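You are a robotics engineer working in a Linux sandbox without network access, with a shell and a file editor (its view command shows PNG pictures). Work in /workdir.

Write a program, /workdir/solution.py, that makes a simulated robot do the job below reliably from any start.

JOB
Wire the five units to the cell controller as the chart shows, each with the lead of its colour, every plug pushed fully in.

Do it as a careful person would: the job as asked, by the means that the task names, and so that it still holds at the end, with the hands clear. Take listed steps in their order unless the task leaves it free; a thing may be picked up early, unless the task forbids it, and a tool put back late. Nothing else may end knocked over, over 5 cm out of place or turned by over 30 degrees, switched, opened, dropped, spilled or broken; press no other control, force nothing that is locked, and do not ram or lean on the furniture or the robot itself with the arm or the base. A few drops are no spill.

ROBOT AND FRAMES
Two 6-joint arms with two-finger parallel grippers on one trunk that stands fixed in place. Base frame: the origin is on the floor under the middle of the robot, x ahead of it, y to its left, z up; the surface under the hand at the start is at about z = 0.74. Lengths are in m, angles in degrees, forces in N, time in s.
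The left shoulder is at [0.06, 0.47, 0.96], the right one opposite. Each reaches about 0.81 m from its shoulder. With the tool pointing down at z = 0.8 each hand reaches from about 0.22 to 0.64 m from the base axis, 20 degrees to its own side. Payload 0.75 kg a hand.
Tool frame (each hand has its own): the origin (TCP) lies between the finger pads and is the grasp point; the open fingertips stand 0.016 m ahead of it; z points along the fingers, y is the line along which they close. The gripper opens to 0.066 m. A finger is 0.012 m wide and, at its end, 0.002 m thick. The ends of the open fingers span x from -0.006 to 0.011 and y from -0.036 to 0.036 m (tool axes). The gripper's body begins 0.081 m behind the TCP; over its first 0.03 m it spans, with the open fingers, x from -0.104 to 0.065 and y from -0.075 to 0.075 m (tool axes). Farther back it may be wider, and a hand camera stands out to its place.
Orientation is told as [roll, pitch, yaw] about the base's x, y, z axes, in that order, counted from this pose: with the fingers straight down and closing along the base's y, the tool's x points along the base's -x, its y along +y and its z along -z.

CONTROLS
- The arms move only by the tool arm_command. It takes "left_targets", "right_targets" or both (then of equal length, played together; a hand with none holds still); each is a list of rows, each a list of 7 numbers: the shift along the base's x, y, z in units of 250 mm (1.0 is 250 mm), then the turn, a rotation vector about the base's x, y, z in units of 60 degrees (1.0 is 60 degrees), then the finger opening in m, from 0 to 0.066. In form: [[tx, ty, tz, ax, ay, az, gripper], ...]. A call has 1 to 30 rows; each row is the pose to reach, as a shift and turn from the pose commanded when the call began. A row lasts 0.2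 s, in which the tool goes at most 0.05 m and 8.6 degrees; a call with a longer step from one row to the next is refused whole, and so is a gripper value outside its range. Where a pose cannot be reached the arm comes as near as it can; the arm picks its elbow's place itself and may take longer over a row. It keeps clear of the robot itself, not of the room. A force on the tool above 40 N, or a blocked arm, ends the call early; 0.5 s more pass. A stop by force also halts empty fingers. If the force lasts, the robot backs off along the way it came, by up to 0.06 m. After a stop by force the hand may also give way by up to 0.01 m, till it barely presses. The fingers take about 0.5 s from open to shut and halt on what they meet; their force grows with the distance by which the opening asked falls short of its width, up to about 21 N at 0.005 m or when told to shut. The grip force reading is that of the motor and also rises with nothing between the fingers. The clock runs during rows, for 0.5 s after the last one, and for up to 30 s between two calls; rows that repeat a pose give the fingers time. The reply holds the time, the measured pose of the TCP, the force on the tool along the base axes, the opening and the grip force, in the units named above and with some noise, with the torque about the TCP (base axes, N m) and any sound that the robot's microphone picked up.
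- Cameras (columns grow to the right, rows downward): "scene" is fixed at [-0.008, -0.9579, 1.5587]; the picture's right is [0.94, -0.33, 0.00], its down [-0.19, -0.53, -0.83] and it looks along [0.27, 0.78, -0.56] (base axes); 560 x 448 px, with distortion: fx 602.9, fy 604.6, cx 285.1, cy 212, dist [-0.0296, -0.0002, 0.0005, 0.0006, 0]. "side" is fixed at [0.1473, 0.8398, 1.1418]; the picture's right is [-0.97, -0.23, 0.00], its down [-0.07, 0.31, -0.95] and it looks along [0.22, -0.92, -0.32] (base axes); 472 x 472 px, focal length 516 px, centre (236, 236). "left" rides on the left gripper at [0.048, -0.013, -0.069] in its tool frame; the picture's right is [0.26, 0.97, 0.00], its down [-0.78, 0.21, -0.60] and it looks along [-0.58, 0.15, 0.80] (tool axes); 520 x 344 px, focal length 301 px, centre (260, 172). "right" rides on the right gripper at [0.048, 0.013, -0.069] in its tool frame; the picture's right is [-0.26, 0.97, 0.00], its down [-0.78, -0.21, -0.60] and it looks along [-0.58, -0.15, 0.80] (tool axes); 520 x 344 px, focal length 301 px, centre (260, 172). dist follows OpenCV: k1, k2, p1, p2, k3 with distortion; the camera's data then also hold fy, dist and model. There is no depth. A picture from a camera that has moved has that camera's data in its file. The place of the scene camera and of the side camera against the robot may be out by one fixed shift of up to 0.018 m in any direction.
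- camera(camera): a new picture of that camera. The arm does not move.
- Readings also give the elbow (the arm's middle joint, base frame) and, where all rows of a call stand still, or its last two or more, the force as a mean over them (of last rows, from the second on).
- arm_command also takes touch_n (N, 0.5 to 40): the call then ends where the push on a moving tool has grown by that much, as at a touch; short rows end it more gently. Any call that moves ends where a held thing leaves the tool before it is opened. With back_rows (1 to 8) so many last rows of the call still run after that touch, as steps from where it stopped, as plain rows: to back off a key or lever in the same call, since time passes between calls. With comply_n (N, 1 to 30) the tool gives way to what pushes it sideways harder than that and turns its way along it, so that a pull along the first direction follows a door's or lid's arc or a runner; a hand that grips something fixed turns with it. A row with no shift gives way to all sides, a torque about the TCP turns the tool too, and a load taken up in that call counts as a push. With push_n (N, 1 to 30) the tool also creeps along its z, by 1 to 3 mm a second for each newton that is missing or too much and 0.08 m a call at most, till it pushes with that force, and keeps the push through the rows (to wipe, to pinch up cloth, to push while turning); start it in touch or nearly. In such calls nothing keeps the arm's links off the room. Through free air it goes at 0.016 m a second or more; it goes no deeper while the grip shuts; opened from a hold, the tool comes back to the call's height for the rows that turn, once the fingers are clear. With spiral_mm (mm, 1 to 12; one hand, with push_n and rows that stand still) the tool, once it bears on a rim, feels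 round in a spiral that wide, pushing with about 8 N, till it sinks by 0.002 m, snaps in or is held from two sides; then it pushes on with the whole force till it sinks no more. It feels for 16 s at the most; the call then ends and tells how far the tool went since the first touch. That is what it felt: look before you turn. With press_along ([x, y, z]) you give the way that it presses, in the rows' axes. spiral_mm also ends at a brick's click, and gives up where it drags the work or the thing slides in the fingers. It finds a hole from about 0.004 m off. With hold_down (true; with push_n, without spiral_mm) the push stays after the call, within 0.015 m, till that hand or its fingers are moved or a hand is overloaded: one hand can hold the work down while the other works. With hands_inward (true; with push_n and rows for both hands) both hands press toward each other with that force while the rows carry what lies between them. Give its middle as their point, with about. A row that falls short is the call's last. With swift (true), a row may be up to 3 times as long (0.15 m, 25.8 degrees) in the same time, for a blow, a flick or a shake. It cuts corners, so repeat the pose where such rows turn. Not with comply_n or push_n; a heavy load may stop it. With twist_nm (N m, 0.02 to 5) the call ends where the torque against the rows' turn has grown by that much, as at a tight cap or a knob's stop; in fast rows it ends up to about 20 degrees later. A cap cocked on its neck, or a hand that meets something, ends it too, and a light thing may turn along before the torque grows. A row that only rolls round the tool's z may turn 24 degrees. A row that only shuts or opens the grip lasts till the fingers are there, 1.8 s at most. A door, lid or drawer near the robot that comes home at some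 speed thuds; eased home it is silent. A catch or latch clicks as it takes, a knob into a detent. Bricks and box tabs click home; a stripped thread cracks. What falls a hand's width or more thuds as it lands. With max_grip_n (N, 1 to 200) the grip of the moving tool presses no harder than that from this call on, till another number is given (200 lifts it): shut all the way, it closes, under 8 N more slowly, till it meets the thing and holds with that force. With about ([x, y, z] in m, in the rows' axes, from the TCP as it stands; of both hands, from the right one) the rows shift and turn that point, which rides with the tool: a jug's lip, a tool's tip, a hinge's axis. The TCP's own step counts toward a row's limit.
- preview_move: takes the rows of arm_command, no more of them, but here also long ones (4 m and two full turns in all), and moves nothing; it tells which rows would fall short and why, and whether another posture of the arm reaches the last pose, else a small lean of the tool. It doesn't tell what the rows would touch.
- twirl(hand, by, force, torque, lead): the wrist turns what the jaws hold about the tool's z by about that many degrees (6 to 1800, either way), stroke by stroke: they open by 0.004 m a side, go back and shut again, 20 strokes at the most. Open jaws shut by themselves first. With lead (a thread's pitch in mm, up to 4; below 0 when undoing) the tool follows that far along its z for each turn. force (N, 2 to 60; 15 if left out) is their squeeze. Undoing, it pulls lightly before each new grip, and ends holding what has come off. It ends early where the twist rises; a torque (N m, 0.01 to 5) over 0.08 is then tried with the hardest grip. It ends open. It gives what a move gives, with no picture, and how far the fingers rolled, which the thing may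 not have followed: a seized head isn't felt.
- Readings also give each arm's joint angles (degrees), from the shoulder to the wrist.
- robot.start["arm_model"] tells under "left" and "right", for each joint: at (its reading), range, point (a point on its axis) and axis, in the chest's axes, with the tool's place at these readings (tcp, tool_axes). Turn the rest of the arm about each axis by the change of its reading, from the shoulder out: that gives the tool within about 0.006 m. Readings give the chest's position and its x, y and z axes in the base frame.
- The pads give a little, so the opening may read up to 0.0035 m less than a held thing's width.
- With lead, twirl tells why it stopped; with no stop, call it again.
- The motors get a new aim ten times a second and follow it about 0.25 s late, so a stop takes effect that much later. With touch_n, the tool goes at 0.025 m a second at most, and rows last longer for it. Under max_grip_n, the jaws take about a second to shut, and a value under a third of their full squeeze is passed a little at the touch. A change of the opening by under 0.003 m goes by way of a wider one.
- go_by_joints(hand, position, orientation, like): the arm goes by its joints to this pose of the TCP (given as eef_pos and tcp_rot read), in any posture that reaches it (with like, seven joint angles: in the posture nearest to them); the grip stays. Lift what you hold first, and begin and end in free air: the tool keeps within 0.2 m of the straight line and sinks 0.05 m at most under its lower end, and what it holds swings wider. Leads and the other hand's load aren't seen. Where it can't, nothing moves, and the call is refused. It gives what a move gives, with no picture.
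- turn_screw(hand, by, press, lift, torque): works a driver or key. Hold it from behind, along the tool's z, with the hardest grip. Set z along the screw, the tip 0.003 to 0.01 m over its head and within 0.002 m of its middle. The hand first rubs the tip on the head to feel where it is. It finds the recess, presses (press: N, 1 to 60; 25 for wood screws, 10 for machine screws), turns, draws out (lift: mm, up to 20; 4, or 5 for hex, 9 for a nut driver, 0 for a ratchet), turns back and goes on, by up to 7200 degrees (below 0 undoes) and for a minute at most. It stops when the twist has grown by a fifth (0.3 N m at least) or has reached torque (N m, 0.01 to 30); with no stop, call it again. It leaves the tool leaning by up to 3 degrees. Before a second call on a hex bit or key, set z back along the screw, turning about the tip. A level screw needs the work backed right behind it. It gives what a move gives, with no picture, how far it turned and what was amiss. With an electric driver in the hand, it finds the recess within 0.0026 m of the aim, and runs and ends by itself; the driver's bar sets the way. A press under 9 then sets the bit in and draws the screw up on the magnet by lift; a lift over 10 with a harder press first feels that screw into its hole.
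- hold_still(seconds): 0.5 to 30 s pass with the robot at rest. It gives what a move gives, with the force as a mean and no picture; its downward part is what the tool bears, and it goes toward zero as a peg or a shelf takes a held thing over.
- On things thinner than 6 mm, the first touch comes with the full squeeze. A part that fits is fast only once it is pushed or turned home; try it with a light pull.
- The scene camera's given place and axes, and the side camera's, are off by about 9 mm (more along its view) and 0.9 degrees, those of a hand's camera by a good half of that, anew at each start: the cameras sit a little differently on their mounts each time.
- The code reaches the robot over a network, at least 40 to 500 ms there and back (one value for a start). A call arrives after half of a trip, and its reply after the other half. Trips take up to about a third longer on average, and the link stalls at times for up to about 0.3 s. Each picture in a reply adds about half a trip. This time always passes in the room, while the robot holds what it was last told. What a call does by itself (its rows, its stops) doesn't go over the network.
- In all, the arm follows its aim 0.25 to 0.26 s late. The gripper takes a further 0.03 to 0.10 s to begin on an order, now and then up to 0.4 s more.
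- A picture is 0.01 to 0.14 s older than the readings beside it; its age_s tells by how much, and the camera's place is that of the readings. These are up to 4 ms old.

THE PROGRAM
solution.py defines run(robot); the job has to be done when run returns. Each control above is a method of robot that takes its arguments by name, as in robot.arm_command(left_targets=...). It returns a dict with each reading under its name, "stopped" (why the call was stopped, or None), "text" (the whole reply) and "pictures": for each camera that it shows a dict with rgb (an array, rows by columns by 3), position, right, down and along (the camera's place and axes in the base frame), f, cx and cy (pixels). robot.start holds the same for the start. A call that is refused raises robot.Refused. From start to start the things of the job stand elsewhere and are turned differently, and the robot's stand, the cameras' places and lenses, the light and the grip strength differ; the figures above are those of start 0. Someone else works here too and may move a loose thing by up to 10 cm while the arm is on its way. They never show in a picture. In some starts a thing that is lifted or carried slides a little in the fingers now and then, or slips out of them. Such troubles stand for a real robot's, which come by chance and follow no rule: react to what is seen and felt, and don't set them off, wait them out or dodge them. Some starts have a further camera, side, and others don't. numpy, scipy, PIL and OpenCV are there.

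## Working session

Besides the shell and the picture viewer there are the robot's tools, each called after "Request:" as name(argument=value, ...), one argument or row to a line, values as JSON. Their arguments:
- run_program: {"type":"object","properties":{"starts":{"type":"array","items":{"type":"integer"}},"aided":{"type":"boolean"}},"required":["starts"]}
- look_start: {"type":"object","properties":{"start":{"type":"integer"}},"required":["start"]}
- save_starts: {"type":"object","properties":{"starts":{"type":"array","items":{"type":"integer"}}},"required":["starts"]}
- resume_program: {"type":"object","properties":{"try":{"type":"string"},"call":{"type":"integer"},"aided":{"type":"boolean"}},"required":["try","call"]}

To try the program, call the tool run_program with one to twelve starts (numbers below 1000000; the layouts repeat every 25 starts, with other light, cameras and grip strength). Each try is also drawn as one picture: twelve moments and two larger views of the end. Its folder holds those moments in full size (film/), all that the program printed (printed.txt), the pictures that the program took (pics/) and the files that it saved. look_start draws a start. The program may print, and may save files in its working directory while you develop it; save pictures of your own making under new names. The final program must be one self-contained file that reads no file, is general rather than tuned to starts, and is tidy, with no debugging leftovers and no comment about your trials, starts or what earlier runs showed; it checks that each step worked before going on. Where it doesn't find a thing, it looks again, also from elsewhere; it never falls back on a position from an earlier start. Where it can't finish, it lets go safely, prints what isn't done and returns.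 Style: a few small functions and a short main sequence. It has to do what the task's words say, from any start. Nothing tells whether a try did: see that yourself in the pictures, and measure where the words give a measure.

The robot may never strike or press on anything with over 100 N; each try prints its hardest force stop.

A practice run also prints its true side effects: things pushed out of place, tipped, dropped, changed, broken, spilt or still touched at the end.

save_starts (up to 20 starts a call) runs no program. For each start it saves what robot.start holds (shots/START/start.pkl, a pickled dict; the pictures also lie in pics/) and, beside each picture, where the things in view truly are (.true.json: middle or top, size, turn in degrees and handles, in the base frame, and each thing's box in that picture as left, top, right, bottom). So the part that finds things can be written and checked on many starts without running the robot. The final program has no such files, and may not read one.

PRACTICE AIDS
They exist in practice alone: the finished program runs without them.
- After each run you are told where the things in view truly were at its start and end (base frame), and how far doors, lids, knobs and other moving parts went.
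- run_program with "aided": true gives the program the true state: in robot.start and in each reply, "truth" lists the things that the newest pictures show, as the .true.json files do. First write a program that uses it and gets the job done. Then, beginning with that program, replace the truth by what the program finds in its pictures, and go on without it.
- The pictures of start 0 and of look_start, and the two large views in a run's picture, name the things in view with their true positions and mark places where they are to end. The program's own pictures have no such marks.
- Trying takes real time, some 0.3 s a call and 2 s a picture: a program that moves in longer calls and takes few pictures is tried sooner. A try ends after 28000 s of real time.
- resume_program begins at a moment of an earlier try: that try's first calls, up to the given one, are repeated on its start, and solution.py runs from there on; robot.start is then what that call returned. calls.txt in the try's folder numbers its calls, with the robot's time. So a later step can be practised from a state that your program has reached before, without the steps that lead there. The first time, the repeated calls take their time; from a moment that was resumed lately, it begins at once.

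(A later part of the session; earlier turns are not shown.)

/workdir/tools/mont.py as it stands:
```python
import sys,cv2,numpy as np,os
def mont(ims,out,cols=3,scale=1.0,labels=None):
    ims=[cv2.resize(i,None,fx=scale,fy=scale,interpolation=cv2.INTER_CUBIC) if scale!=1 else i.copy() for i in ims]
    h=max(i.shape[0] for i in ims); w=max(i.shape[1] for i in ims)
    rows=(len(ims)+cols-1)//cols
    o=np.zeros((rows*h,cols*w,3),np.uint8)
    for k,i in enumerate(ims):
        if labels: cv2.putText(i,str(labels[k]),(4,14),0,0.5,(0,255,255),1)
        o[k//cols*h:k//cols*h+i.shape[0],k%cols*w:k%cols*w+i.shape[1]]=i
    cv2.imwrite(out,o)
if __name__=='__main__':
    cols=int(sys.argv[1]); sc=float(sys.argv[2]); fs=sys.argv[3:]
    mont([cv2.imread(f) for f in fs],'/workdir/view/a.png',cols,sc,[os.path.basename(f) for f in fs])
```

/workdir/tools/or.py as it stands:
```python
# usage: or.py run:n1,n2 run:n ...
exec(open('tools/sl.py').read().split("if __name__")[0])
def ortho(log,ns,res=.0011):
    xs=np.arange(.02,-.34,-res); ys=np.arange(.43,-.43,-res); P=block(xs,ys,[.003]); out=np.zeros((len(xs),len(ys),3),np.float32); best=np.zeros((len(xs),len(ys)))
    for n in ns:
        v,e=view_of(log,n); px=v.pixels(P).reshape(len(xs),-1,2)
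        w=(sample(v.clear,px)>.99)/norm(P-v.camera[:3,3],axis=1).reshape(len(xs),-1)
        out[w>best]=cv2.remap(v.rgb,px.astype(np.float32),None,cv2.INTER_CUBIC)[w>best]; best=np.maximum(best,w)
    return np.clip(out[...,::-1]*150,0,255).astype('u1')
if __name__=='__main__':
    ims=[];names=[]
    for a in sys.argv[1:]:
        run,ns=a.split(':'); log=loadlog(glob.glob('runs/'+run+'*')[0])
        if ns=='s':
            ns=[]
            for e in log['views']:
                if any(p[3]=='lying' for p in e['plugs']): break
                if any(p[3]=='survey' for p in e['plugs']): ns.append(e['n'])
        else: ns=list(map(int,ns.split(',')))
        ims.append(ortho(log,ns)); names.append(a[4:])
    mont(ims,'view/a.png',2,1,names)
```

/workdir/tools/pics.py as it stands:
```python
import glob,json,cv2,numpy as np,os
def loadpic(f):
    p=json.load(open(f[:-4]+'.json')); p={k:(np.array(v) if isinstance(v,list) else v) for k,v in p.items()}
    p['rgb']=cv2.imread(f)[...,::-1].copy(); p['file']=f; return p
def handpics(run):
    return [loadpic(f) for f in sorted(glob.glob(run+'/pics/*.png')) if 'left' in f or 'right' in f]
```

```bash
cd /workdir; cat src/e_arm.py src/f_plan.py
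```

```text
# ---------------------------------------------------------------- arms

JOINTS = [0, 1, 3, 4, 5, 6]
FINGERS_DOWN = pose(turn=(0, np.pi, 0))
# Half the width of the band in which a joint's friction holds it against its motor.
FRICTION = np.array([0.12, 1.08, 0.3, 0.15, 0.2, 0.03]) * DEG
STIFFNESS = np.array([200, 130, 400, 50, 130, 10])
# An arm's calibration: the bench's x, y, z and yaw, six joint offsets, the hand's shift and turn.
FIRST_GUESS = np.r_[0.52, 0, 0.74, 0, np.zeros(12)]
FIRST_DOUBT = np.r_[0.012, 0.012, 0.003, 3 * DEG, np.array([1, 1, 1, 2.5, 2, 2.5]) * DEG, [0.002] * 3, [0.5 * DEG] * 3]
DRIFT_PER_METRE = np.r_[np.zeros(4), [0.2 * DEG] * 6, [0.002] * 3, [0.5 * DEG] * 3]


class Arm:
    """One arm with its hand camera."""

    def __init__(self, robot, name, sounds):
        start, model = robot.start, robot.start["arm_model"][name]
        self.robot, self.name, self.sounds = robot, name, sounds
        self.side = 1 if name == "left" else -1
        chest = np.array(start["chest position"])
        self.zero = np.radians(model["at"])[JOINTS]
        self.range = np.radians(model["range"])[JOINTS]
        self.pivots = np.array(model["point"])[JOINTS] + chest
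        self.axes = np.array(model["axis"])[JOINTS]
        self.axes /= norm(self.axes, axis=1)[:, None]
        self.rest = pose(model["tcp"] + chest, Rotation.from_matrix(np.transpose(model["tool_axes"])).as_rotvec())
        self.state, self.cover = FIRST_GUESS.copy(), np.diag(FIRST_DOUBT ** 2)
        self.read(start)
        self.command, self.slack = self.chain(self.joints)[0], np.zeros(6)
        self.opening = self.width
        picture = start["pictures"][name]
        self.white = np.median(picture["rgb"][:70, 150:370].reshape(-1, 3), 0)
        self.given_mount = inv(self.command) @ camera_pose(picture)
        self.mount = fit_mount(View(picture, self.white), self.given_mount, self.width)[0]
        self.looked_from, self.held = self.tool(), None

    def chain(self, joints):
        """The tool's pose in the base frame by the arm's model, and its Jacobian."""
        frame, axes, pivots = np.eye(4), [], []
        for axis, pivot, angle in zip(self.axes, self.pivots, joints - self.zero):
            axes.append(frame[:3, :3] @ axis)
            pivots.append(apply(frame, pivot))
            turn = pose(turn=axis * angle)
            turn[:3, 3] = pivot - turn[:3, :3] @ pivot
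            frame = frame @ turn
        frame = frame @ self.rest
        return frame, np.c_[np.cross(axes, frame[:3, 3] - pivots), axes].T

    def solve(self, goal, joints):
        """Joint angles near the given ones at which the model gives this pose; and the miss."""
        weights = np.array([1, 1, 1, 0.2, 0.2, 0.2])
        for _ in range(40):
            frame, jacobian = self.chain(joints)
            miss, jacobian = gap(goal, frame) * weights, jacobian * weights[:, None]
            step = np.linalg.solve(jacobian.T @ jacobian + 1e-4 * np.eye(6), jacobian.T @ miss)
            joints = np.clip(joints + step / max(1, abs(step).max() / 0.3), *self.range.T)
            if norm(miss) < 2e-5:
                break
        return joints, norm(miss)

    def tool(self, state=None):
        """The tool's true pose in the bench frame."""
        x = self.state if state is None else state
        return inv(flat_pose(*x[:4])) @ self.chain(self.joints + x[4:10])[0] @ pose(x[10:13], x[13:])

    def joints_for(self, goal, near):
        x = self.state
        joints, miss = self.solve(flat_pose(*x[:4]) @ goal @ inv(pose(x[10:13], x[13:])), near + x[4:10])
        return joints - x[4:10], miss

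    def strain(self, goal):
        """How awkward a pose is for the arm: stretched, or with a straight wrist. Infinite if out of reach."""
        joints, miss = self.joints_for(goal, np.radians([45, 30, 80, 0, 60, 45]))
        elbow, roll, wrist = np.degrees(joints[2:5])
        if miss > 0.001 or elbow < 38 or wrist < 12:
            return np.inf
        return (max(65 - elbow, 0) / 15) ** 2 + (max(30 - wrist, 0) / 10) ** 2 + (roll / 90) ** 4

    def in_base(self, frame):
        """Where the origin of a pose lies in the base frame."""
        return apply(flat_pose(*self.state[:4]), frame[:3, 3])

    def stretch(self, frame):
        """A quick estimate of the strain, by the distance from the shoulder."""
        return (max(norm((self.in_base(frame) - self.pivots[1])[:2]) - 0.56, 0) / 0.05) ** 2

    def read(self, reply):
        turn = Rotation.from_euler("xyz", reply[self.name + "_tcp_rot"], degrees=True).as_rotvec()
        reading = pose(reply[self.name + "_eef_pos"], turn) @ FINGERS_DOWN
        self.joints = self.solve(reading, np.radians(reply[self.name + "_joint angles"])[JOINTS])[0]
        self.width, self.force = reply[self.name + "_width"], np.array(reply[self.name + "_force"])

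    def call(self, control, **arguments):
        """Use one of the robot's controls, and note what was heard."""
        try:
            reply = control(**arguments)
        except self.robot.Refused as refusal:
            raise Trouble(refusal) from refusal
        self.sounds += str(reply.get("heard") or "").replace(",", " ").split()
        return reply

    def send(self, commands):
        """Play a list of commanded poses; False if the robot stopped early."""
        rows, last = [], self.command
        for command in commands:
            step = gap(command, last)
            parts = int(max(norm(step[:3]) / 0.048, norm(step[3:]) / (8.2 * DEG))) + 1
            rows += [shifted(last, step * (k + 1) / parts) for k in range(parts)]
            last = command
        while rows:
            batch, rows = rows[:30], rows[30:]
            steps = [gap(row, self.command) / ([0.25] * 3 + [60 * DEG] * 3) for row in batch]
            targets = [[*map(float, step), float(self.opening)] for step in steps]
            reply = self.call(self.robot.arm_command, **{self.name + "_targets": targets})
            self.read(reply)
            self.command = batch[-1]
            if reply["stopped"]:
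                self.command = self.chain(self.joints)[0]
                return False
        return True

    def move(self, *goals, pace=0.025, push=None):
        """Go through these poses on straight lines, leading each joint by its friction.

        In contact, push is the force toward the equipment that the joints are also led by.
        """
        path, last = [self.joints], self.tool()
        for goal in goals:
            step = gap(goal, last)
            parts = int(max(norm(step[:3]) / pace, norm(step[3:]) / (6 * DEG))) + 1
            for k in range(parts):
                path.append(self.joints_for(shifted(last, step * (k + 1) / parts), path[-1])[0])
            last = goal
        ways = np.clip(np.diff(path, axis=0) * parts / (0.06 * DEG), -1, 1)
        aims = path[1:] + self.slack + ways * FRICTION
        if push:
            aims += push * self.chain(path[-1])[1][0] / STIFFNESS
        done = self.send([self.chain(aim)[0] for aim in aims] + [self.chain(aims[-1])[0]])
        if done and push is None:
            lead, went = aims[-1] - self.joints, self.joints - path[0]
            sliding = (abs(went) > 0.1 * DEG) & (abs(ways[-1]) == 1)
            slack = np.where(sliding, lead - ways[-1] * FRICTION, np.clip(self.slack, lead - FRICTION, lead + FRICTION))
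            self.slack = self.slack + (slack - self.slack) * (1 if norm(went) > 8 * DEG else 0.7)
        return done

    def grip(self, opening):
        self.opening = opening
        self.send([self.command] * 2)

    def view(self):
        """A new picture, with the fingers and what they hold marked as not clear."""
        picture = self.call(self.robot.camera, camera=self.name)["pictures"][self.name]
        self.joints = self.solve(camera_pose(picture) @ inv(self.given_mount), self.joints)[0]
        view = View(picture, self.white)
        view.camera = self.tool() @ self.mount
        hide_fingers(view, self.mount, self.width)
        if self.held is not None:
            hide_plug(view, self.tool() @ self.held)
        return view

    def show_plugs(self, view):
        """The same picture with only the fingers marked as not clear."""
        view.clear[:] = 1
        hide_fingers(view, self.mount, self.width)
        return view

    def locate(self, view, sockets):
        """Update the calibration by the boxes and these free sockets in a new picture."""
        step = gap(self.tool(), self.looked_from)
        self.cover = self.cover + np.diag(DRIFT_PER_METRE ** 2) * (0.01 + norm(step[:3]) + 0.2 * norm(step[3:]))
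        self.state, self.cover = fit_equipment(
            view, lambda x: self.tool(x) @ self.mount, self.state, self.cover, sockets)
        self.looked_from = self.tool()


# ---------------------------------------------------------------- planning

NARROW, OPEN, WIDE = 0.026, 0.032, 0.066
PITCHES = np.array([17, 24, 30, 36]) * DEG
ROLLS = np.array([0, 10, -10, 20, -20, 30, -30]) * DEG
STEEP_PITCHES = np.array([-10, 0, 10]) * DEG
EASY_PITCH, TOO_HARD = 24 * DEG, 8
# Down at the table, a hand's camera has to stay so far ahead in the base frame to clear the robot's body.
BODY_FRONT = 0.23
EQUIPMENT = [((0, -0.39, 0), (0.3, 0.37, BOX_TOP)), ((0.012, -0.39, 0), (0.3, 0.37, 0.1))]
CLEAR_OF_PLUG = pose((0.008, 0, -0.035))


def grasp(pitch):
    """The tool's pose in a lying plug's frame, leaning back from the pin by pitch."""
    tool = pose(turn=(0, -pitch, 0)) @ FINGERS_DOWN
    tips = apply(tool, FINGER[[1, 3]])
    return shifted(tool, np.array([0.003 - tips[:, 0].mean(), 0, 0.0018 - PLUG_HALF - tips[:, 2].min()]))


def seat(socket, roll=0.0, depth=PIN_LENGTH):
    """The pose of a plug whose pin is so deep in a socket."""
    return pose(socket_place(socket) + (depth - PIN_TIP, 0, 0), (roll, 0, 0))


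def tip_in(socket, plug):
    """Where a plug's tip is from the mouth of a socket: its depth, and its miss to the left and up."""
    return apply(plug, (PIN_TIP, 0, 0)) - socket_place(socket)


def room_of(socket):
    """The box that a plug in this socket takes up."""
    return socket_place(socket) - (0.045, 0.008, 0.008), socket_place(socket) + 0.008


def hand_points():
    """Points on the open fingers and on the underside of the gripper's body."""
    points = [block(np.linspace(-0.104, 0.065, 5), np.linspace(-0.075, 0.075, 5), [-0.081])]
    for back in np.linspace(0, 0.096, 13):
        xs, ys = (-0.0013 - 0.37 * back, 0.0084 + 0.21 * back), OPEN / 2 + np.array([0, 0.002 + 0.42 * back])
        points.append(block(xs, np.r_[ys, ys.mean(), -ys, -ys.mean()], [0.016 - back]))
    return np.vstack(points)


def clearance(tool, boxes):
    """The least distance of the open hand from these boxes."""
    points = apply(tool, hand_points())
    return min(np.maximum(low - points, points - high).max(1).min() for low, high in boxes)


def pick_cost(arm, plug, pitch, filled):
    tool = plug @ grasp(pitch)
    room = clearance(tool, EQUIPMENT + [room_of(socket) for socket in filled])
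    if room < -0.002:
        return np.inf
    behind = BODY_FRONT - arm.in_base(tool @ CLEAR_OF_PLUG @ arm.mount)[0]
    tight = (max(0.006 - room, 0) / 0.004) ** 2 + (max(behind + 0.01, 0) / 0.008) ** 2
    return arm.strain(tool) + tight + ((pitch - EASY_PITCH) / (15 * DEG)) ** 2


def best_roll(arm, socket, pitch):
    """The easiest roll about the pin for plugging in, as (cost, roll)."""
    return min((arm.strain(seat(socket, roll) @ grasp(pitch)) + (roll / (25 * DEG)) ** 2, roll) for roll in ROLLS)


def aimed(arm, eye, target, above):
    """The tool's pose with its camera at eye (base frame), seeing the target so far above the picture's middle."""
    eye = apply(inv(flat_pose(*arm.state[:4])), np.multiply(eye, (1, arm.side, 1)))
    along = (target - eye) / norm(target - eye)
    down = np.cross(along, (0, 1, 0)) / np.hypot(along[0], along[2])
    turn = Rotation.from_matrix(np.c_[np.cross(down, along), down, along]).as_rotvec()
    return pose(eye, turn) @ pose(turn=(-above, 0, 0)) @ inv(arm.mount)


# ---------------------------------------------------------------- order of work
#
# A carried plug takes its lead over all the leads that it passes. Two leads
# that have each passed over the other are hooked, and pull each other out.

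LONGEST_SPAN, STOP_X = 0.33, -0.17


def lane_cost(plug, socket):
    """How badly a lying plug would be covered by a plug in this socket and by its lead."""
    x, y = plug[0, 3], plug[1, 3] - SOCKETS[socket]
    under_lead = min(max((0.035 - abs(y)) / 0.023, 0), 1) * min(max((x + 0.18) / 0.08, 0), 1)
    under_plug = x - 0.015 * plug[0, 0] > -0.066 and abs(y - 0.015 * plug[1, 0]) < 0.046
    return 2 * under_lead + 6 * under_plug


def places_of(wiring, plugs):
    """The y of the plug for each socket, given those that still lie on the table."""
    return {name: plugs[name][1, 3] if name in plugs else SOCKETS[name] for name in wiring}


def passed(places, socket, y):
    """The sockets whose plugs are passed when this socket's plug is carried sideways to y."""
    low, high = sorted((places[socket], y))
    return [name for name, place in places.items() if low < place < high]


def next_move(wiring, order, plugs, moved):
    """The socket whose plug is moved next, and the y near which it is laid down; None to plug it in.

    plugs holds the lying plug for each empty socket, and moved lists those that were put aside so far.
    """
    places = places_of(wiring, plugs)
    way = {name: abs(places[name] - SOCKETS[name]) for name in wiring}
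    mate = {name: other for name in wiring for other in wiring if other != name and wiring[other] == wiring[name]}
    stop = {name: SOCKETS[mate[name]] + np.copysign(0.06, SOCKETS[name] - SOCKETS[mate[name]]) for name in plugs}

    def trails(name):
        return mate[name] in plugs and mate[name] in passed(places, name, SOCKETS[name])

    def drags(name):
        return mate[name] in plugs and abs(SOCKETS[name] - places[mate[name]]) > LONGEST_SPAN

    def free(name):
        crossed = passed(places, name, SOCKETS[name])
        crossed += passed(places, mate[name], stop[mate[name]]) if trails(name) else []
        return way[name] < 0.2 and not drags(name) and all(way[other] < 0.1 for other in set(crossed) - {mate[name]})

    def step(socket, waiting):
        for name, needed in ((mate[socket], trails(socket)), (socket, drags(socket))):
            if needed and moved.count(name) < 3:
                return name, stop[name]
        for name in plugs:
            if name != socket and lane_cost(plugs[name], socket) > 1 + 2 * moved.count(name):
                ready = name not in waiting and (name in own or free(name))
                return step(name, waiting + [socket]) if ready else (name, places[name])
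        return socket, None

    colour = min((wiring[name] for name in plugs), key=order.index)
    own = [name for name in plugs if wiring[name] == colour]
    ys = [y for name in own for y in (places[name], SOCKETS[name])]
    # Plugs that this lead would cover go in first, if their own way is short and free.
    early = [name for name in plugs if name not in own and min(ys) - 0.03 < places[name] < max(ys) + 0.03 and free(name)]
    return step(min(early or own, key=lambda name: (trails(name), drags(name), way[name])), [])


def lead_order(wiring, plugs):
    """The order of the leads that hooks them least and needs few stops."""
    def tangle(order):
        lying, moved, over, cost = dict(plugs), [], set(), 0
        while lying:
            socket, stop = next_move(wiring, order, lying, moved)
            places, colour, y = places_of(wiring, lying), wiring[socket], SOCKETS[socket] if stop is None else stop
            over |= {(colour, wiring[name]) for name in passed(places, socket, y)}
            cost += abs(y - places[socket]) * sum((other, colour) in over for upper, other in over if upper == colour)
            del lying[socket]
            if stop is not None:
                lying[socket] = flat_pose(STOP_X, stop, PLUG_HALF, 0)
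                moved.append(socket)
        return cost + 0.1 * len(moved)

    return min(permutations(COLOURS), key=tangle)
```

```bash
cd /workdir; cat src/g_job.py
```

```text
# ---------------------------------------------------------------- looking

# Places of the left hand's camera in the base frame; the right hand's are opposite.
HIGH_EYE, FRONT_EYE, CHART_EYE = (0.28, 0.25, 1.13), (0.28, 0.17, 1.0), (0.26, 0.12, 1.12)
SWEEP = [(-0.09, y) for y in (0.2, -0.2, 0.05, -0.33, 0.33, -0.05)]
SWEEP += [(x, y) for x in (-0.22, -0.03) for y in (0.08, -0.08, 0.3, -0.3)]
SOCKET_VIEWS = (0.27, 0.075, -0.075, -0.275)


class Loose:
    """A plug that was seen lying on the table."""

    def __init__(self, colour, plug, score, fresh=True):
        self.colour, self.plug, self.score, self.fresh = colour, plug, score, fresh


class Cell:
    """The two arms, what the chart asks for, and where the plugs and leads are."""

    def __init__(self, robot):
        self.sounds = []
        self.arms = [Arm(robot, name, self.sounds) for name in ("left", "right")]
        self.wiring, self.order, self.ways = {}, None, {}
        self.loose, self.leads = [], []
        # For each plugged socket: its plug's pose, how that was brought in, and how deep it is.
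        self.filled, self.used, self.depths = {}, {}, {}
        # A socket is listed each time its plug was put aside, a step with it failed, or it was pushed again.
        self.moved, self.failed, self.pushed = [], [], []

    def empty(self, colour=None):
        """The sockets that still want a plug, from left to right."""
        sockets = [name for name in self.wiring if name not in self.filled and colour in (None, self.wiring[name])]
        return sorted(sockets, key=lambda name: -SOCKETS[name])

    def not_home(self):
        """How many plugs sit loosely in their sockets: each snaps as it goes home and pops as it comes out."""
        return len(self.filled) - self.sounds.count("snap") + self.sounds.count("pop")

    def doubtful(self):
        """The sockets whose plugs should get another push, the likeliest to stand out first."""
        depths = {name: self.depths[name] + 0.002 * self.pushed.count(name) for name in self.filled}
        enough = PIN_LENGTH + 0.001 if self.not_home() > 0 else HOME_DEPTH
        return sorted((name for name in depths if depths[name] < enough), key=depths.get)

    def ends(self):
        """The loose plug for each empty socket; a lead's left plug goes to its left socket."""
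        items = sorted(self.loose, key=lambda item: -item.plug[1, 3])
        return {socket: item for colour in COLOURS
                for socket, item in zip(self.empty(colour), [item for item in items if item.colour == colour])}

    def nearer_arm(self, y):
        return self.arms[0 if y + self.arms[0].state[1] > 0 else 1]

    def look(self, arm):
        """A picture from an arm's camera, which also updates that arm's calibration."""
        view = arm.view()
        for plug in self.filled.values():
            hide_plug(view, plug)
        arm.locate(view, [name for name in SOCKETS if name not in self.filled])
        return view

    def ways_into(self, socket):
        """Each arm and grasp that can plug this socket, as (cost, arm, pitch, roll)."""
        if socket not in self.ways:
            ways = [(*best_roll(arm, socket, pitch), arm, pitch) for arm in self.arms for pitch in PITCHES]
            self.ways[socket] = [(cost, arm, pitch, roll) for cost, roll, arm, pitch in ways if cost < np.inf]
        return self.ways[socket]

    def best_way(self, plug, socket):
        """The easiest way to bring a lying plug straight into a socket."""
        ways = [(cost + pick_cost(arm, plug, pitch, self.filled), arm, pitch, roll)
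                for cost, arm, pitch, roll in self.ways_into(socket)]
        return min(ways, key=lambda way: way[0])


def travel(arm, goal, last=(0, 0, 0)):
    """Go to a pose by way of the free room in front of the equipment, ending with the given step."""
    ends = [arm.tool(), shifted(goal, -np.array(last))]
    ways = [shifted(end, (min(-0.075 - end[0, 3], 0), 0, max(0.085 - end[2, 3], 0))) for end in ends]
    if not arm.move(*ways, ends[1], goal, pace=0.04):
        raise Trouble("the arm was stopped on its way")


def look_from(arm, eye, target, above):
    arm.opening = WIDE
    travel(arm, aimed(arm, eye, np.array(target), above))


def raise_arm(arm):
    """Bring an arm high up on its own side, unless it is there."""
    if norm(arm.in_base(arm.tool() @ arm.mount) * (1, arm.side, 1) - HIGH_EYE) > 0.04:
        look_from(arm, HIGH_EYE, (-0.09, 0.2 * arm.side, 0), 14 * DEG)


def make_room(cell, arm):
    raise_arm(cell.arms[arm is cell.arms[0]])


def find_equipment(arm):
    """Calibrate an arm from a view of the sockets, trying several places near a rough guess."""
    for y in (0.1, 0.22, 0.02):
        arm.state, arm.cover = FIRST_GUESS.copy(), np.diag(FIRST_DOUBT ** 2)
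        look_from(arm, FRONT_EYE, (0, y * arm.side, SOCKET_HEIGHT), 17 * DEG)
        view = arm.view()
        x, y, yaw = guess_bench(view)
        for dx, dy in block([0, 0.025, -0.025], [0, 0.025, -0.025, 0.05, -0.05], [0])[:, :2]:
            arm.state = FIRST_GUESS + np.r_[x + dx, y + dy, 0, yaw, np.zeros(12)]
            arm.cover, arm.looked_from = np.diag(FIRST_DOUBT ** 2), arm.tool()
            arm.locate(view, SOCKETS)
            seen = [name for name in SOCKETS if find_socket(view, name, 0.001) is not None]
            if len(seen) >= 5 and set(seen) & set(UNITS) and set(seen) & set(PORTS):
                return
    raise Trouble("the equipment was not found")


def read_chart(cell):
    """Look at the chart, with either hand and turning to its middle, till all its lines are plain."""
    target = (0.2, -cell.arms[0].state[1], 0.13)
    for arm in cell.arms[::-1] * 3:
        make_room(cell, arm)
        look_from(arm, CHART_EYE, target, 17 * DEG)
        view = arm.view()
        sheet = find_chart(view)
        wiring = chart_wiring(view, sheet)
        if wiring:
            return wiring
        target = apply(sheet, (0, 0, 0.145))
    raise Trouble("the chart could not be read")


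def note_plugs(cell, view):
    """Keep the loose plugs and the leads that a picture shows."""
    def trust(item):
        shows = sample(view.clear, view.pixels(apply(item.plug, PLUG_PARTS[0]))).min() > 0.99
        return item.score + (0.15 if item.fresh else -0.4 * shows)

    for colour in COLOURS:
        cell.leads.append((colour, lead_points(view, colour)))
        known = [item for item in cell.loose if item.colour == colour]
        cell.loose = [item for item in cell.loose if item.colour != colour]
        for plug, score in lying_plugs(view, colour) if cell.empty(colour) else []:
            same = [item for item in known if norm(gap(item.plug, plug)[:3]) < 0.02]
            if not any(item.fresh and item.score > score for item in same):
                known = [item for item in known if item not in same] + [Loose(colour, plug, score)]
        cell.loose += sorted(known, key=trust, reverse=True)[:len(cell.empty(colour))]


def look_over(cell, x, y):
    arm = cell.nearer_arm(y)
    make_room(cell, arm)
    look_from(arm, HIGH_EYE, (x, y, 0), 14 * DEG)
    note_plugs(cell, cell.look(arm))


def next_job(cell):
    """Look over the table till the plug that is to be moved next has just been seen."""
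    sweep, cell.leads = list(SWEEP), []
    for item in cell.loose:
        item.fresh = False
    for _ in range(2 * len(SWEEP)):
        if len(cell.loose) < len(cell.empty()) and sweep:
            look_over(cell, *sweep.pop(0))
            continue
        ends = cell.ends()
        if not ends:
            break
        least = min(cell.failed.count(name) // 4 for name in ends)
        plugs = {name: item.plug for name, item in ends.items() if cell.failed.count(name) // 4 == least}
        cell.order = cell.order or lead_order(cell.wiring, plugs)
        socket, stop = next_move(cell.wiring, cell.order, plugs, cell.moved)
        if ends[socket].fresh:
            return ends[socket], socket, stop
        cell.loose.remove(ends[socket])
        look_over(cell, *plugs[socket][:2, 3])
    raise Trouble("no loose plug was found")


def see_lying(cell, arm, colour, plug, reach):
    """Measure a lying plug anew, from close by."""
    plug, fit = track_lying(cell.look(arm), colour, plug, reach)
    if fit < 0.52:
        raise Trouble(f"the {colour} plug is not where it was")
    return levelled(plug)


def see_held(cell, arm, colour):
    """Measure how the plug sits in the fingers; gives the picture."""
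    if not 0.012 < arm.width < 0.0158:
        raise Trouble(f"the {colour} plug is not held")
    view = cell.look(arm)
    view.clear[:] = 1
    plug, fit = track_plug(view, colour, arm.tool() @ arm.held, HELD_DOUBT, (0.005, 0, 0.005, 0, 15 * DEG, 0))
    if fit < 0.45:
        raise Trouble(f"the {colour} plug sits badly in the fingers")
    arm.held = inv(arm.tool()) @ plug
    return view


def see_seated(cell, view, socket):
    """Note how deep a socket's plug is in, or that the socket is empty."""
    if find_socket(view, socket, 0.004) is not None:
        del cell.filled[socket]
        return
    guess = seat(socket, cell.used[socket][2])
    plug, fit = track_plug(view, cell.wiring[socket], guess, SEATED_DOUBT, (0.008, 0, 0, 30 * DEG, 0, 0))
    cell.depths[socket] = np.clip(tip_in(socket, plug)[0], 0.002, PIN_LENGTH) if fit > 0.5 else 0.008


def check_sockets(cell):
    """Look at every plugged socket, to find those whose plug has come out or stands out."""
    for y in SOCKET_VIEWS:
        sockets = [name for name in cell.filled if y == min(SOCKET_VIEWS, key=lambda at: abs(at - SOCKETS[name]))]
        if sockets:
            arm = cell.nearer_arm(y)
            make_room(cell, arm)
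            look_from(arm, FRONT_EYE, (0, y, SOCKET_HEIGHT), 17 * DEG)
            view = arm.show_plugs(cell.look(arm))
            for name in sockets:
                see_seated(cell, view, name)


# ---------------------------------------------------------------- handling

# For one attempt after the other: where the shut fingers come down over a plug, and where they then grip it.
GRASPS = [((0, 0, 0.017), (0, 0, 0)), ((0, 0.004, 0.015), (0, 0, 0.0035)),
          ((0, -0.004, 0.015), (-0.006, 0, 0.003)), ((0, 0, 0.014), (0.002, 0, 0.0035))]
AIM_SHIFTS = [(0, 0), (0, 0.0012), (0, -0.0012), (0.0012, 0), (-0.0012, 0), (0, 0.0024)]
PUSHES = [(0.008, 6), (0.010, 9), (0.0115, 12), (0.0125, 15), (0.0135, 17)]
HOME_DEPTH, MOST_STEPS = 0.0087, 50


def move_plug(arm, *plugs, **how):
    """Carry the held plug through these poses."""
    return arm.move(*[plug @ inv(arm.held) for plug in plugs], **how)


def close_on(arm, plug, hand):
    """Come down on a plug and shut the fingers, which line it up between them."""
    for height in (0.006, 0.0, 0.0):
        if height or norm(gap(hand, arm.tool())[:3]) > 0.0018:
            arm.move(shifted(hand, (0, 0, height)), pace=0.006)
    held = inv(arm.tool()) @ plug
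    arm.held = pose(held[:3, 3] * (1, 0, 1), (0, np.arctan2(-held[2, 0], held[0, 0]), 0))
    arm.grip(0.0)


def let_go(arm, opening=NARROW):
    arm.move(arm.tool(), push=0)
    arm.grip(opening)
    arm.held = None
    arm.move(arm.tool() @ CLEAR_OF_PLUG, pace=0.012)


def pick(cell, arm, item, pitch, attempt):
    """Take a lying plug up, and no other lead with it.

    The fingers come down shut and open just over the plug, which parts the leads
    above it, and the plug is drawn back from under those on its pin before it is lifted.
    """
    over, shift = GRASPS[attempt % len(GRASPS)]
    make_room(cell, arm)
    cell.loose.remove(item)
    arm.opening = OPEN
    travel(arm, item.plug @ grasp(pitch) @ pose((0.012, 0, -0.055)), (0, 0, -0.015))
    plug = see_lying(cell, arm, item.colour, item.plug, 0.012)
    arm.grip(0.001)
    arm.move(plug @ pose(over) @ grasp(pitch), pace=0.01)
    arm.grip(OPEN)
    plug = see_lying(cell, arm, item.colour, plug, 0.006)
    close_on(arm, plug, plug @ pose(shift) @ grasp(pitch))
    if not 0.012 < arm.width < 0.0158:
        let_go(arm, OPEN)
        raise Trouble(f"the {item.colour} plug could not be gripped")
    move_plug(arm, plug @ pose((-0.016, 0, 0.002)), plug @ pose((-0.016, 0, 0.035)), pace=0.012)
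    if lead_across(arm.show_plugs(see_held(cell, arm, item.colour)), item.colour, arm.tool() @ arm.held):
        lay_down(cell, arm, item.colour, plug @ pose((0, 0.012 * (-1) ** attempt, 0)))
        raise Trouble(f"another lead was caught with the {item.colour} plug")


def lay_down(cell, arm, colour, spot):
    """Lower the held plug onto the table and let go."""
    for height in (0.008, 0.0005):
        move_plug(arm, shifted(spot, (0, 0, height)), pace=0.008)
    let_go(arm)
    cell.loose.append(Loose(colour, spot, 0.5, fresh=False))


def set_down(cell, arm, colour, spot):
    """Carry the held plug to a spot on the table and lay it down."""
    travel(arm, shifted(spot, (0, 0, 0.03)) @ inv(arm.held), (0, 0, -0.015))
    see_held(cell, arm, colour)
    lay_down(cell, arm, colour, spot)


def free_spot(cell, arm, item, pitch, socket, y):
    """A free place near y that this arm reaches and from which the plug can be brought into the socket."""
    plugs = [other.plug for other in cell.loose if other is not item]
    taken = np.vstack([points for colour, points in cell.leads if colour != item.colour]
                      + [apply(plug, PLUG_PARTS[0]) for plug in plugs])
    fences = [plug[1, 3] for plug in plugs] + [SOCKETS[name] for name in cell.empty(item.colour) if name != socket]
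    taker = min(cell.ways_into(socket), key=lambda way: way[0])[1]

    def rough_cost(spot):
        x, to = spot[:2, 3]
        room = (abs(apply(inv(spot), taken)[:, :2]) - (0.028, 0.018)).max(1).min(initial=1)
        return ((max(0.012 - room, 0) / 0.008) ** 2 + arm.stretch(spot) + taker.stretch(spot)
                + sum(lane_cost(spot, name) for name in cell.wiring if name != socket)
                + 3 * sum(min(y, to) < fence < max(y, to) for fence in fences)
                + ((to - y) / 0.05) ** 2 + ((x - item.plug[0, 3]) / 0.15) ** 2 + (yaw_of(spot) / (40 * DEG)) ** 2)

    grid = block(np.arange(-0.21, -0.08, 0.02), y + np.arange(-0.14, 0.145, 0.014), np.radians([-25, 0, 25]))
    spots = [flat_pose(x, to, PLUG_HALF, yaw) for x, to, yaw in grid]
    spots = sorted((spot for spot in spots if arm.in_base(spot)[0] > BODY_FRONT + 0.09), key=rough_cost)[:16]
    return min(spots, key=lambda spot: rough_cost(spot) + pick_cost(arm, spot, pitch, cell.filled)
               + cell.best_way(spot, socket)[0])


def put_aside(cell, item, socket, y):
    """Move a plug to a free place near y."""
    goal = flat_pose(STOP_X, y, PLUG_HALF, 0)
    ways = [(pick_cost(arm, item.plug, pitch, cell.filled) + arm.stretch(goal), arm, pitch)
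            for arm in cell.arms for pitch in (*PITCHES, *STEEP_PITCHES)]
    cost, arm, pitch = min(ways, key=lambda way: way[0])
    if cost == np.inf:
        raise Trouble(f"the {item.colour} plug is out of reach")
    if abs(y - item.plug[1, 3]) > 0.08:
        make_room(cell, arm)
        look_from(arm, HIGH_EYE, goal[:3, 3], 14 * DEG)
        view = cell.look(arm)
        cell.leads += [(colour, lead_points(view, colour)) for colour in COLOURS]
    spot = free_spot(cell, arm, item, pitch, socket, y)
    pick(cell, arm, item, pitch, cell.failed.count(socket))
    set_down(cell, arm, item.colour, spot)
    cell.moved.append(socket)


def enter(cell, arm, socket, roll, aim):
    """Line the held plug up by sight and feel for the hole; True if the pin went in."""
    def step(depth, above=0.0, push=None):
        plug = shifted(seat(socket, roll, depth), (0, aim[0], aim[1] + above))
        move_plug(arm, plug, pace=0.006 if push is None else 0.002, push=push)
        return tip_in(socket, arm.tool() @ arm.held)

    colour = cell.wiring[socket]
    step(-0.018, 0.003)
    see_held(cell, arm, colour)
    step(-0.011, 0.0015)
    step(-0.006, 0.0005)
    see_held(cell, arm, colour)
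    if norm(step(-0.002)[1:] - aim) < 0.0012:
        step(0.005, push=3)
        see_held(cell, arm, colour)
        if tip_in(socket, arm.tool() @ arm.held)[0] > 0.0026:
            return True
    step(-0.012)
    step(-0.028, 0.005)
    return False


def push_home(cell, arm, socket, roll):
    """Push harder step by step till the plug has snapped in and the push is firm, and let go."""
    before = cell.not_home()
    for index, (goal, push) in enumerate(PUSHES):
        snapped = cell.not_home() < max(before, 1) and index > 1
        if snapped and norm(arm.force) > 27:
            break
        if not move_plug(arm, seat(socket, roll, goal), pace=0.002, push=push) or snapped:
            break
    let_go(arm)
    cell.depths[socket] = PIN_LENGTH if cell.not_home() < max(before, 1) else 0.004


def plug_in(cell, arm, socket, pitch, roll):
    """Bring the held plug before its socket, into it and home; False if it is still in the hand."""
    travel(arm, shifted(seat(socket, roll, -0.04), (0, 0, 0.008)) @ inv(arm.held), (0.015, 0, -0.008))
    see_held(cell, arm, cell.wiring[socket])
    if clearance(seat(socket, roll) @ inv(arm.held), EQUIPMENT) < 0:
        return False
    if not any(enter(cell, arm, socket, roll, aim) for aim in AIM_SHIFTS):
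        return False
    cell.filled[socket], cell.used[socket], cell.depths[socket] = seat(socket, roll), (arm, pitch, roll), 0.0
    push_home(cell, arm, socket, roll)
    return True


def push_again(cell, socket):
    """Grip a plug that may stand out of its socket, and push it home."""
    cell.pushed.append(socket)
    arm, pitch, roll = cell.used[socket]
    make_room(cell, arm)
    arm.opening = NARROW
    travel(arm, seat(socket, roll) @ grasp(pitch) @ CLEAR_OF_PLUG, (0.008, 0, -0.012))
    see_seated(cell, arm.show_plugs(cell.look(arm)), socket)
    if socket in cell.filled:
        plug = seat(socket, roll, cell.depths[socket])
        close_on(arm, plug, plug @ grasp(pitch))
        push_home(cell, arm, socket, roll)


def wire_one(cell):
    """Take one loose plug into its socket, or a step toward that."""
    item, socket, stop = next_job(cell)
    cost, arm, pitch, roll = cell.best_way(item.plug, socket)
    try:
        if stop is not None or cost > TOO_HARD:
            put_aside(cell, item, socket, (item.plug[1, 3] + SOCKETS[socket]) / 2 if stop is None else stop)
            return
        pick(cell, arm, item, pitch, cell.failed.count(socket))
        if not plug_in(cell, arm, socket, pitch, roll):
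            set_down(cell, arm, item.colour, free_spot(cell, arm, item, pitch, socket, SOCKETS[socket]))
            raise Trouble(f"the {item.colour} plug did not go into {socket}")
    except Trouble:
        cell.failed.append(socket)
        raise


def recover(cell):
    """Lay down what a hand still holds, and open it."""
    for arm in cell.arms:
        if arm.held is not None and arm.width > 0.008:
            plug = shifted(arm.tool() @ arm.held, (-0.02, 0, 0))
            spot = flat_pose(min(plug[0, 3], -0.1), plug[1, 3], PLUG_HALF, yaw_of(plug))
            move_plug(arm, plug, shifted(spot, (0, 0, 0.035)), shifted(spot, (0, 0, 0.002)), pace=0.008)
        if arm.held is not None:
            let_go(arm, OPEN)


def wire_all(cell):
    """Plug one socket after the other; look at them all after any pop, and when nothing is left to do."""
    pops_checked, all_checked = 0, False
    for _ in range(MOST_STEPS):
        try:
            if cell.sounds.count("pop") > pops_checked or not (cell.doubtful() or cell.empty() or all_checked):
                pops_checked = cell.sounds.count("pop")
                check_sockets(cell)
                all_checked = True
            elif cell.doubtful():
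                all_checked = False
                push_again(cell, cell.doubtful()[0])
            elif cell.empty():
                all_checked = False
                wire_one(cell)
            else:
                break
        except FAULTS as trouble:
            print("Trying again:", trouble)
            recover(cell)
    unwired = cell.empty() + [name for name in cell.filled if cell.depths[name] < HOME_DEPTH]
    if unwired:
        raise Trouble(f"no plug is fully in at {', '.join(unwired)}")


def run(robot):
    cell = Cell(robot)
    try:
        for arm in cell.arms:
            make_room(cell, arm)
            find_equipment(arm)
        cell.wiring = read_chart(cell)
        wire_all(cell)
    except FAULTS as trouble:
        print("Not done:", trouble)
    for arm in cell.arms:
        with suppress(*FAULTS):
            raise_arm(arm)
```

```bash
cd /workdir; cat dev/log.py; cat /tmp/x.py; cat tools/lg.sh; cat tools/sl.py; cat tools/hi.py
```

```text
# ---- development logging (not part of the final program)
import pickle, time, traceback
np.set_printoptions(precision=1, suppress=True, linewidth=200)
U = np.r_[[1000] * 3, [1 / DEG] * 3]
say = print
OUT = open('log.txt', 'w')
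def print(*a):
    say(*a, file=OUT, flush=True)
    if not str(a[0]).startswith((' ', '==')): say('[%s]' % LAST.get('call'), *a)
LOG = {'views': [], 'moves': [], 'events': []}
LAST = {'t': [], 'time': 0}
def six(T): return gap(T, np.eye(4)) * U
def wrap(owner, name, after=None, before=None):
    f = owner[name] if isinstance(owner, dict) else getattr(owner, name)
    def g(*a, **k):
        b = before(*a, **k) if before else None
        r = f(*a, **k)
        if after: after(r, b, *a, **k)
        return r
    owner.__setitem__(name, g) if isinstance(owner, dict) else setattr(owner, name, g)
G = globals()
def _view(v, b, arm):
    v.n = len(LOG['views'])
    LOG['views'].append(dict(n=v.n, arm=arm.name, call=LAST.get('call'), white=arm.white, camera=v.camera, mount=arm.mount, width=arm.width, held=arm.held,
                             focal=v.focal, centre=v.centre, seen=v.seen, plugs=[], state=arm.state, joints=arm.joints, truth=LAST['t']))
wrap(Arm, 'view', _view)
def _locate(r, b, arm, v, *a):
    LOG['views'][v.n].update(camera=v.camera, seen=v.seen, state=arm.state)
    print(' look', v.n, arm.name[0], 'call', LAST.get('call'), 'seen', len(v.seen), 'corr', gap(arm.tool(), arm.tool(b)) * U, 'w %.1f' % (arm.width * 1000))
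wrap(Arm, 'locate', _locate, lambda arm, *a: arm.state.copy())
def _track(r, b, view, colour, guess, doubt, *a):
    kind = 'lying' if doubt is LYING_DOUBT else 'held' if doubt is HELD_DOUBT else 'seated'
    LOG['views'][view.n]['plugs'].append((colour, r[0], r[1], kind, guess))
    t = sorted((t for t in LAST['t'] if t['name'] == colour + ' plug'), key=lambda t: norm(np.array(t['centre'][:2]) - LAST['bench'][:2] - r[0][:2, 3]))
    print('   ' + kind, colour, six(r[0]), 'tip', apply(r[0], (PIN_TIP, 0, 0)) * 1000, '%.2f' % r[1], 'd', six(inv(guess) @ r[0]), *([t[0]['centre'], t[0]['yaw'], t[0]['tilt']] if t else []))
def _tl(r, b, view, colour, guess, reach):
    LAST['quiet'] = False; _track(r, b, view, colour, guess, LYING_DOUBT)
wrap(G, 'track_plug', lambda *a: None if LAST.get('quiet') else _track(*a))
wrap(G, 'track_lying', _tl, lambda *a: LAST.update(quiet=True))
wrap(G, 'lead_order', lambda r, b, *a: print('== order', r))
wrap(G, 'next_job', lambda r, b, cell: print('== job', r[1], r[2], 'loose', *['%s(%d %d %d)' % (i.colour[:3], *six(i.plug)[[0, 1, 5]]) for i in cell.loose]))
wrap(G, 'check_sockets', lambda r, b, cell: print('CHECKED', cell.not_home(), cell.empty(), {k: round(float(v) * 1000, 1) for k, v in cell.depths.items()}))
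def _lying(r, b, view, colour):
    LOG['views'][view.n]['plugs'] += [(colour, p, s, 'survey', None) for p, s in r]
    if r: print('   survey', colour, *['(%d %d %d) %.2f' % (*six(p)[[0, 1, 5]], s) for p, s in r])
wrap(G, 'lying_plugs', _lying)
def _move(r, b, arm, *goals, **k):
    print('     move', arm.name[0], '' if r else 'STOPPED', k.get('push', ''), gap(arm.tool(), goals[-1]) * U, 'q', (arm.joints[2:] / DEG).round(), 'F', arm.force)
    LOG['moves'].append(dict(arm=arm.name, q0=b[0], slack0=b[1], q=arm.joints, cmd=arm.solve(arm.command, arm.joints)[0], goal=arm.joints_for(goals[-1], arm.joints)[0], k=k, ok=r, F=arm.force, T=LAST['T'], n=len(goals)))
wrap(Arm, 'move', _move, lambda arm, *a, **k: (arm.joints, arm.slack))
def _read(r, b, arm, reply):
    LAST['T'] = reply[arm.name + '_ft_torque']; LAST['bench'] = arm.state[:2]; LAST['time'] = reply['t']
    if reply.get('stopped'): print('STOP', reply['stopped'])
    for k in reply:
        if 'sound' in k or 'heard' in k: print(' SOUND', k, reply[k]) if reply[k] == 'snap' else print('SOUND', reply[k])
wrap(Arm, 'read', _read)
def _grip(r, b, arm, o): print('     grip', o, 'w %.1f' % (arm.width * 1000))
wrap(Arm, 'grip', _grip)
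def _say(name):
    def b(*a, **k):
        print('==', name, 't=%.0f' % LAST['time'], 'call', LAST.get('call'), *[x.name if isinstance(x, Arm) else (x.colour, six(x.plug)[[0, 1, 5]].round().tolist()) if isinstance(x, Loose) else six(x) if isinstance(x, np.ndarray) and x.shape == (4, 4) else round(x / DEG) if isinstance(x, float) else x for x in a if not isinstance(x, (Cell, np.ndarray)) or np.shape(x) == (4, 4)])
    if name in G: wrap(G, name, None, b)
for _n in ('pick', 'plug_in', 'set_down', 'next_job', 'enter', 'push_home', 'recover', 'push_again', 'check_sockets', 'put_aside', 'read_chart'): _say(_n)
PROBE = False
def _probe(arm, tag):
    if not PROBE: return
    r = arm.robot.camera(camera=arm.name); LOG['views'].append(dict(n=len(LOG['views']), arm=arm.name, call=LAST.get('call'), white=arm.white, camera=arm.tool() @ arm.mount, mount=arm.mount, width=arm.width, held=arm.held, focal=r['pictures'][arm.name]['f'], centre=np.array([259.5, 171.5]), seen=[], plugs=[], state=arm.state, joints=arm.joints, truth=LAST['t']))
    at = arm.in_base(arm.tool())
    t = sorted((t for t in LAST['t'] if t['name'].endswith(' plug')), key=lambda t: norm(np.array(t['centre']) - at))
    if t: print('   probe', tag, t[0]['centre'], t[0]['yaw'], t[0]['tilt'])
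def let_go(arm, opening=NARROW):
    high = arm.tool()[0, 3] > -0.03 and arm.tool()[2, 3] > 0.03
    if high: _probe(arm, 'pushed')
    arm.move(arm.tool(), push=0)
    if high: _probe(arm, 'relaxed')
    arm.grip(opening)
    if high: _probe(arm, 'opened')
    arm.held = None
    arm.move(arm.tool() @ CLEAR_OF_PLUG, pace=0.012)
    if high: _probe(arm, 'away')
PROBE = True
_tb = recover
def recover(cell):
    print('   ' + traceback.format_exc()[-600:].replace('\n', '\n   ')); _tb(cell)
_run = run
def run(robot):
    LAST['call'] = 0
    class Spy:
        start = robot.start; Refused = robot.Refused
        def __getattr__(self, name):
            def f(**k):
                r = getattr(robot, name)(**k); LAST['call'] += 1
                if name == 'camera':
                    LAST['t'] = r.get('truth') or []
                    if r.get('heard'): print('SOUND in camera', r['heard'])
                return r
            return f
    t0 = time.time()
    try: _run(Spy())
    finally:
        pickle.dump(LOG, open('log.pkl', 'wb')); OUT.close(); say('sim s', round(LAST['time']), 'calls', LAST['call'], 'real s', round(time.time() - t0), 'cpu', round(time.process_time()))
exec(open('tools/sl.py').read().split("if __name__")[0])
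def trace(view, colour, plug, count):
    image = view.likeness(colour) + 0.4 * view.others(colour)
    point, heading, frames = apply(plug, (BOOT_END, 0, -0.005)), yaw_of(plug), []
    for _ in range(count):
        turns = heading + np.radians(np.arange(-40, 41, 5))
        ways = -np.c_[np.cos(turns), np.sin(turns), 0 * turns]
        scores = sample(image, view.pixels(point + ways[:, None] * np.arange(0.004, 0.017, 0.002)[:, None])).mean(1)
        best = (scores - 0.3 * (turns - heading) ** 2).argmax()
        if scores[best] < 0.3: break
        point, heading = point + 0.006 * ways[best], turns[best]
        frames.append(flat_pose(*point, heading))
    return frames
log=loadlog('runs/016_start110')
ims=[]
for n in range(5,27):
    v,e=view_of(log,n); im=show(v); ok=0
    for c,p,*_ in e['plugs']:
        fr=trace(v,c,p,90)
        if len(fr)>60:
            o=[q for cc,q,*_ in e['plugs'] if cc==c and q is not p]
            d=[norm(f[:2,3]-apply(o[0],(BOOT_END,0,0))[:2]) for f in fr] if o else [9]
            if min(d)<.006: print(n,c,(np.argmin(d)+1)*6)
r=R(); r.start=pickle.load(open('shots/0/start.pkl','rb'))
arms=[Arm(r,n,[]) for n in ('left','right')]
LAY=pickle.load(open('view/lay.pkl','rb'))
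rooms=sorted((max(clearance(p@grasp(pt),EQUIPMENT) for pt in PITCHES),s,c) for s in range(25) for c,p in LAY[s][1]); print([(round(a*1000,1),s,c) for a,s,c in rooms[:12]])
for bx in (.495,.545):
  for a in arms[:1]:
    a.state[:2]=(bx,0)
    for y in (-.1,0,.1,.25,.4,.5):
        out=[]
        for pt in (0,24,45,60):
            out.append(max([z for z in np.arange(.1,.6,.01) if a.strain(flat_pose(-.16,y,z,0)@grasp(pt*DEG))<9] or [0]))
        print(bx,y,np.array(out)*100)
#!/bin/bash
# usage: lg.sh run from to [m]
f=/workdir/runs/$1/log.txt
awk -v a=$2 -v b=$3 '{ if (match($0,/call [0-9]+/)) c=substr($0,RSTART+5,RLENGTH-5)+0; if (c>=a && c<=b) print }' $f | grep -v -E "^   ( *File|Trace|  +[a-z_]+\(|  +r = |  +raise|   *[~^]|raise|<run|\^|$)|probe" | if [ -z "$4" ]; then grep -v "     move\|     grip"; else cat; fi | cut -c1-200
# usage: sl.py run  n1 n2 a-b ... [-c] (crop) 
exec(open('tools/lib.py').read())
def loadlog(run):
    log=pickle.load(open(run+'/log.pkl','rb')); log['run']=run; return log
def view_of(log,n):
    e=log['views'][n]; fs=sorted(glob.glob(f"{log['run']}/pics/*_{e['arm']}.png"),key=lambda f:int(os.path.basename(f).split('_')[0])); f=[fs[-1-sum(x['arm']==e['arm'] for x in log['views'][n+1:])]]
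    v=View(dict(rgb=cv2.imread(f[0])[...,::-1],f=e['focal'],cx=e['centre'][0]+.5,cy=e['centre'][1]+.5),e['white']); v.camera=e['camera']; v.seen=e['seen']; v.n=n
    hide_fingers(v,e['mount'],e['width']); return v,e
if __name__=='__main__':
    run=glob.glob('runs/'+sys.argv[1]+'*')[0] if not os.path.isdir('runs/'+sys.argv[1]) else 'runs/'+sys.argv[1]
    log=loadlog(run); ns=[]; crop='-c' in sys.argv; raw='-r' in sys.argv
    for a in sys.argv[2:]:
        if a[0]!='-': p=a.split('-'); ns+=list(range(int(p[0]),min(int(p[-1])+1,len(log['views']))))
    ims=[]
    for n in ns:
        v,e=view_of(log,n); k=2 if crop else 1
        v.clear[:]=1; im=show(v,k)
        if not raw:
            m=equipment_marks(list(SOCKETS),v.camera[:3,3])[0][:,:3]; dots(im,v.pixels(m[::2]),k)
            for c,p,f,*_ in e["plugs"]: drawplug(im,v,p,k)
        ims.append(im[:480,360:680] if crop else im)
    mont(ims,'view/a.png',min(len(ims),6 if crop else 3),1,ns)
# usage: hi.py run [from to]: the high views as plans, one per job
exec(open('tools/or.py').read().split("if __name__=='__main__':\n    ims")[0].replace("'__main__'","'x'"))
log=loadlog('runs/'+sys.argv[1]); a,b=(list(map(int,sys.argv[2:4]))+[0,9999])[:2] if len(sys.argv)>2 else (0,9999)
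groups=[[]]
for e in log['views']:
    if e['camera'][2,3]>.3 and a<=e['call']<=b and e['camera'][2,2]<-.85: groups[-1].append(e['n'])
    elif groups[-1]: groups.append([])
groups=[g for g in groups if g][:18]
mont([ortho(log,g,.0016) for g in groups],'view/a.png',3,1,['%d c%d'%(g[0],log['views'][g[0]]['call']) for g in groups])
```

```bash
cd /workdir; cat tools/lib.py; cat tools/or.py; cat tools/p1.py; ls runs | tail -30; ls shots | head -50; du -sh runs; df -h . | tail -1
```

```text
import sys,pickle,time,json,glob,os; sys.path.insert(0,'tools')
from mont import mont
from pics import *
exec(''.join(open(f).read() for f in sorted(glob.glob('src/[a-y]_*.py'))))
np.set_printoptions(precision=1,suppress=True,linewidth=200)
class R: pass
def show(v,k=1):
    im=np.clip(v.rgb[...,::-1]*130*(.6+.4*v.clear[...,None])+30*(1-v.clear[...,None])*[1,0,0],0,255).astype('u1')
    return cv2.resize(im,None,fx=k,fy=k,interpolation=cv2.INTER_CUBIC) if k!=1 else np.ascontiguousarray(im)
def dots(im,px,k=1,c=(255,0,255),r=1):
    for u in px:
        if np.abs(u).max()<5000: cv2.circle(im,tuple((((u+.5)*k-.5)*16).round().astype(int).tolist()),r*16,c,-1,cv2.LINE_AA,4)
def drawplug(im,v,p,k=1,c=(255,255,0)):
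    f=inv(v.camera)@p; dots(im,v.pixels(plug_outline(v,f)[0],f),k,c); dots(im,v.pixels(np.array([[PIN_TIP,0,0]]),f),k,(0,0,255),2)
# usage: or.py run:n1,n2 run:n ...
exec(open('tools/sl.py').read().split("if __name__")[0])
def ortho(log,ns,res=.0011):
    xs=np.arange(.02,-.34,-res); ys=np.arange(.43,-.43,-res); P=block(xs,ys,[.003]); out=np.zeros((len(xs),len(ys),3),np.float32); best=np.zeros((len(xs),len(ys)))
    for n in ns:
        v,e=view_of(log,n); px=v.pixels(P).reshape(len(xs),-1,2)
        w=(sample(v.clear,px)>.99)/norm(P-v.camera[:3,3],axis=1).reshape(len(xs),-1)
        out[w>best]=cv2.remap(v.rgb,px.astype(np.float32),None,cv2.INTER_CUBIC)[w>best]; best=np.maximum(best,w)
    return np.clip(out[...,::-1]*150,0,255).astype('u1')
if __name__=='__main__':
    ims=[];names=[]
    for a in sys.argv[1:]:
        run,ns=a.split(':'); log=loadlog(glob.glob('runs/'+run+'*')[0])
        if ns=='s':
            ns=[]
            for e in log['views']:
                if any(p[3]=='lying' for p in e['plugs']): break
                if any(p[3]=='survey' for p in e['plugs']): ns.append(e['n'])
        else: ns=list(map(int,ns.split(',')))
        ims.append(ortho(log,ns)); names.append(a[4:])
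    mont(ims,'view/a.png',2,1,names)
exec(open('tools/lib.py').read())
LAY=pickle.load(open('view/lay.pkl','rb'))
W={'SUPPLY':'red','24 V':'red','STOP':'yellow','IN 2':'yellow','DOOR':'blue','IN 1':'blue','LAMP':'green','OUT 3':'green','HORN':'black','OUT 1':'black'}
L=lambda c:{'black':'K'}.get(c,c[0].upper())
for s in range(25):
    plugs={}
    for c in COLOURS:
        ps=sorted([p for cc,p in LAY[s][1] if cc==c],key=lambda p:-p[1,3]); ss=sorted([k for k in W if W[k]==c],key=lambda k:-SOCKETS[k])
        plugs.update(zip(ss,ps))
    t0=time.time(); order=lead_order(W,plugs); t0=time.time()-t0; settled=[]; out=[]
    nm=lambda s:L(W[s])+('1' if SOCKETS[s]>min(SOCKETS[k] for k in W if W[k]==W[s]) else '2')
    while plugs:
        k,y=next_move(W,order,plugs,settled)
        if y is None: del plugs[k]; out.append(nm(k))
        else: out.append(nm(k)+'(%d>%d)'%(plugs[k][1,3]*1000,y*1000)); plugs[k]=flat_pose(-.17,y,PLUG_HALF,0); settled.append(k)
    print(s,''.join(map(L,order)),"%.1fs"%t0,len(out),' '.join(out))
011_start16
011_start17
011_start2
011_start20
011_start23
011_start5
012_start16
012_start17
012_start20
012_start5
013_start0
013_start16
013_start20
013_start5
014_start0
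014_start16
014_start20
014_start5
015_start0
015_start15
015_start5
015_start6
016_start101
016_start102
016_start103
016_start108
016_start110
016_start111
016_start112
016_start117
0
1
10
11
12
13
14
15
16
17
18
19
2
20
21
22
23
24
3
4
5
6
7
8
9
1.1G	runs
/dev/vda        252G  2.9G   79G   4% /
```

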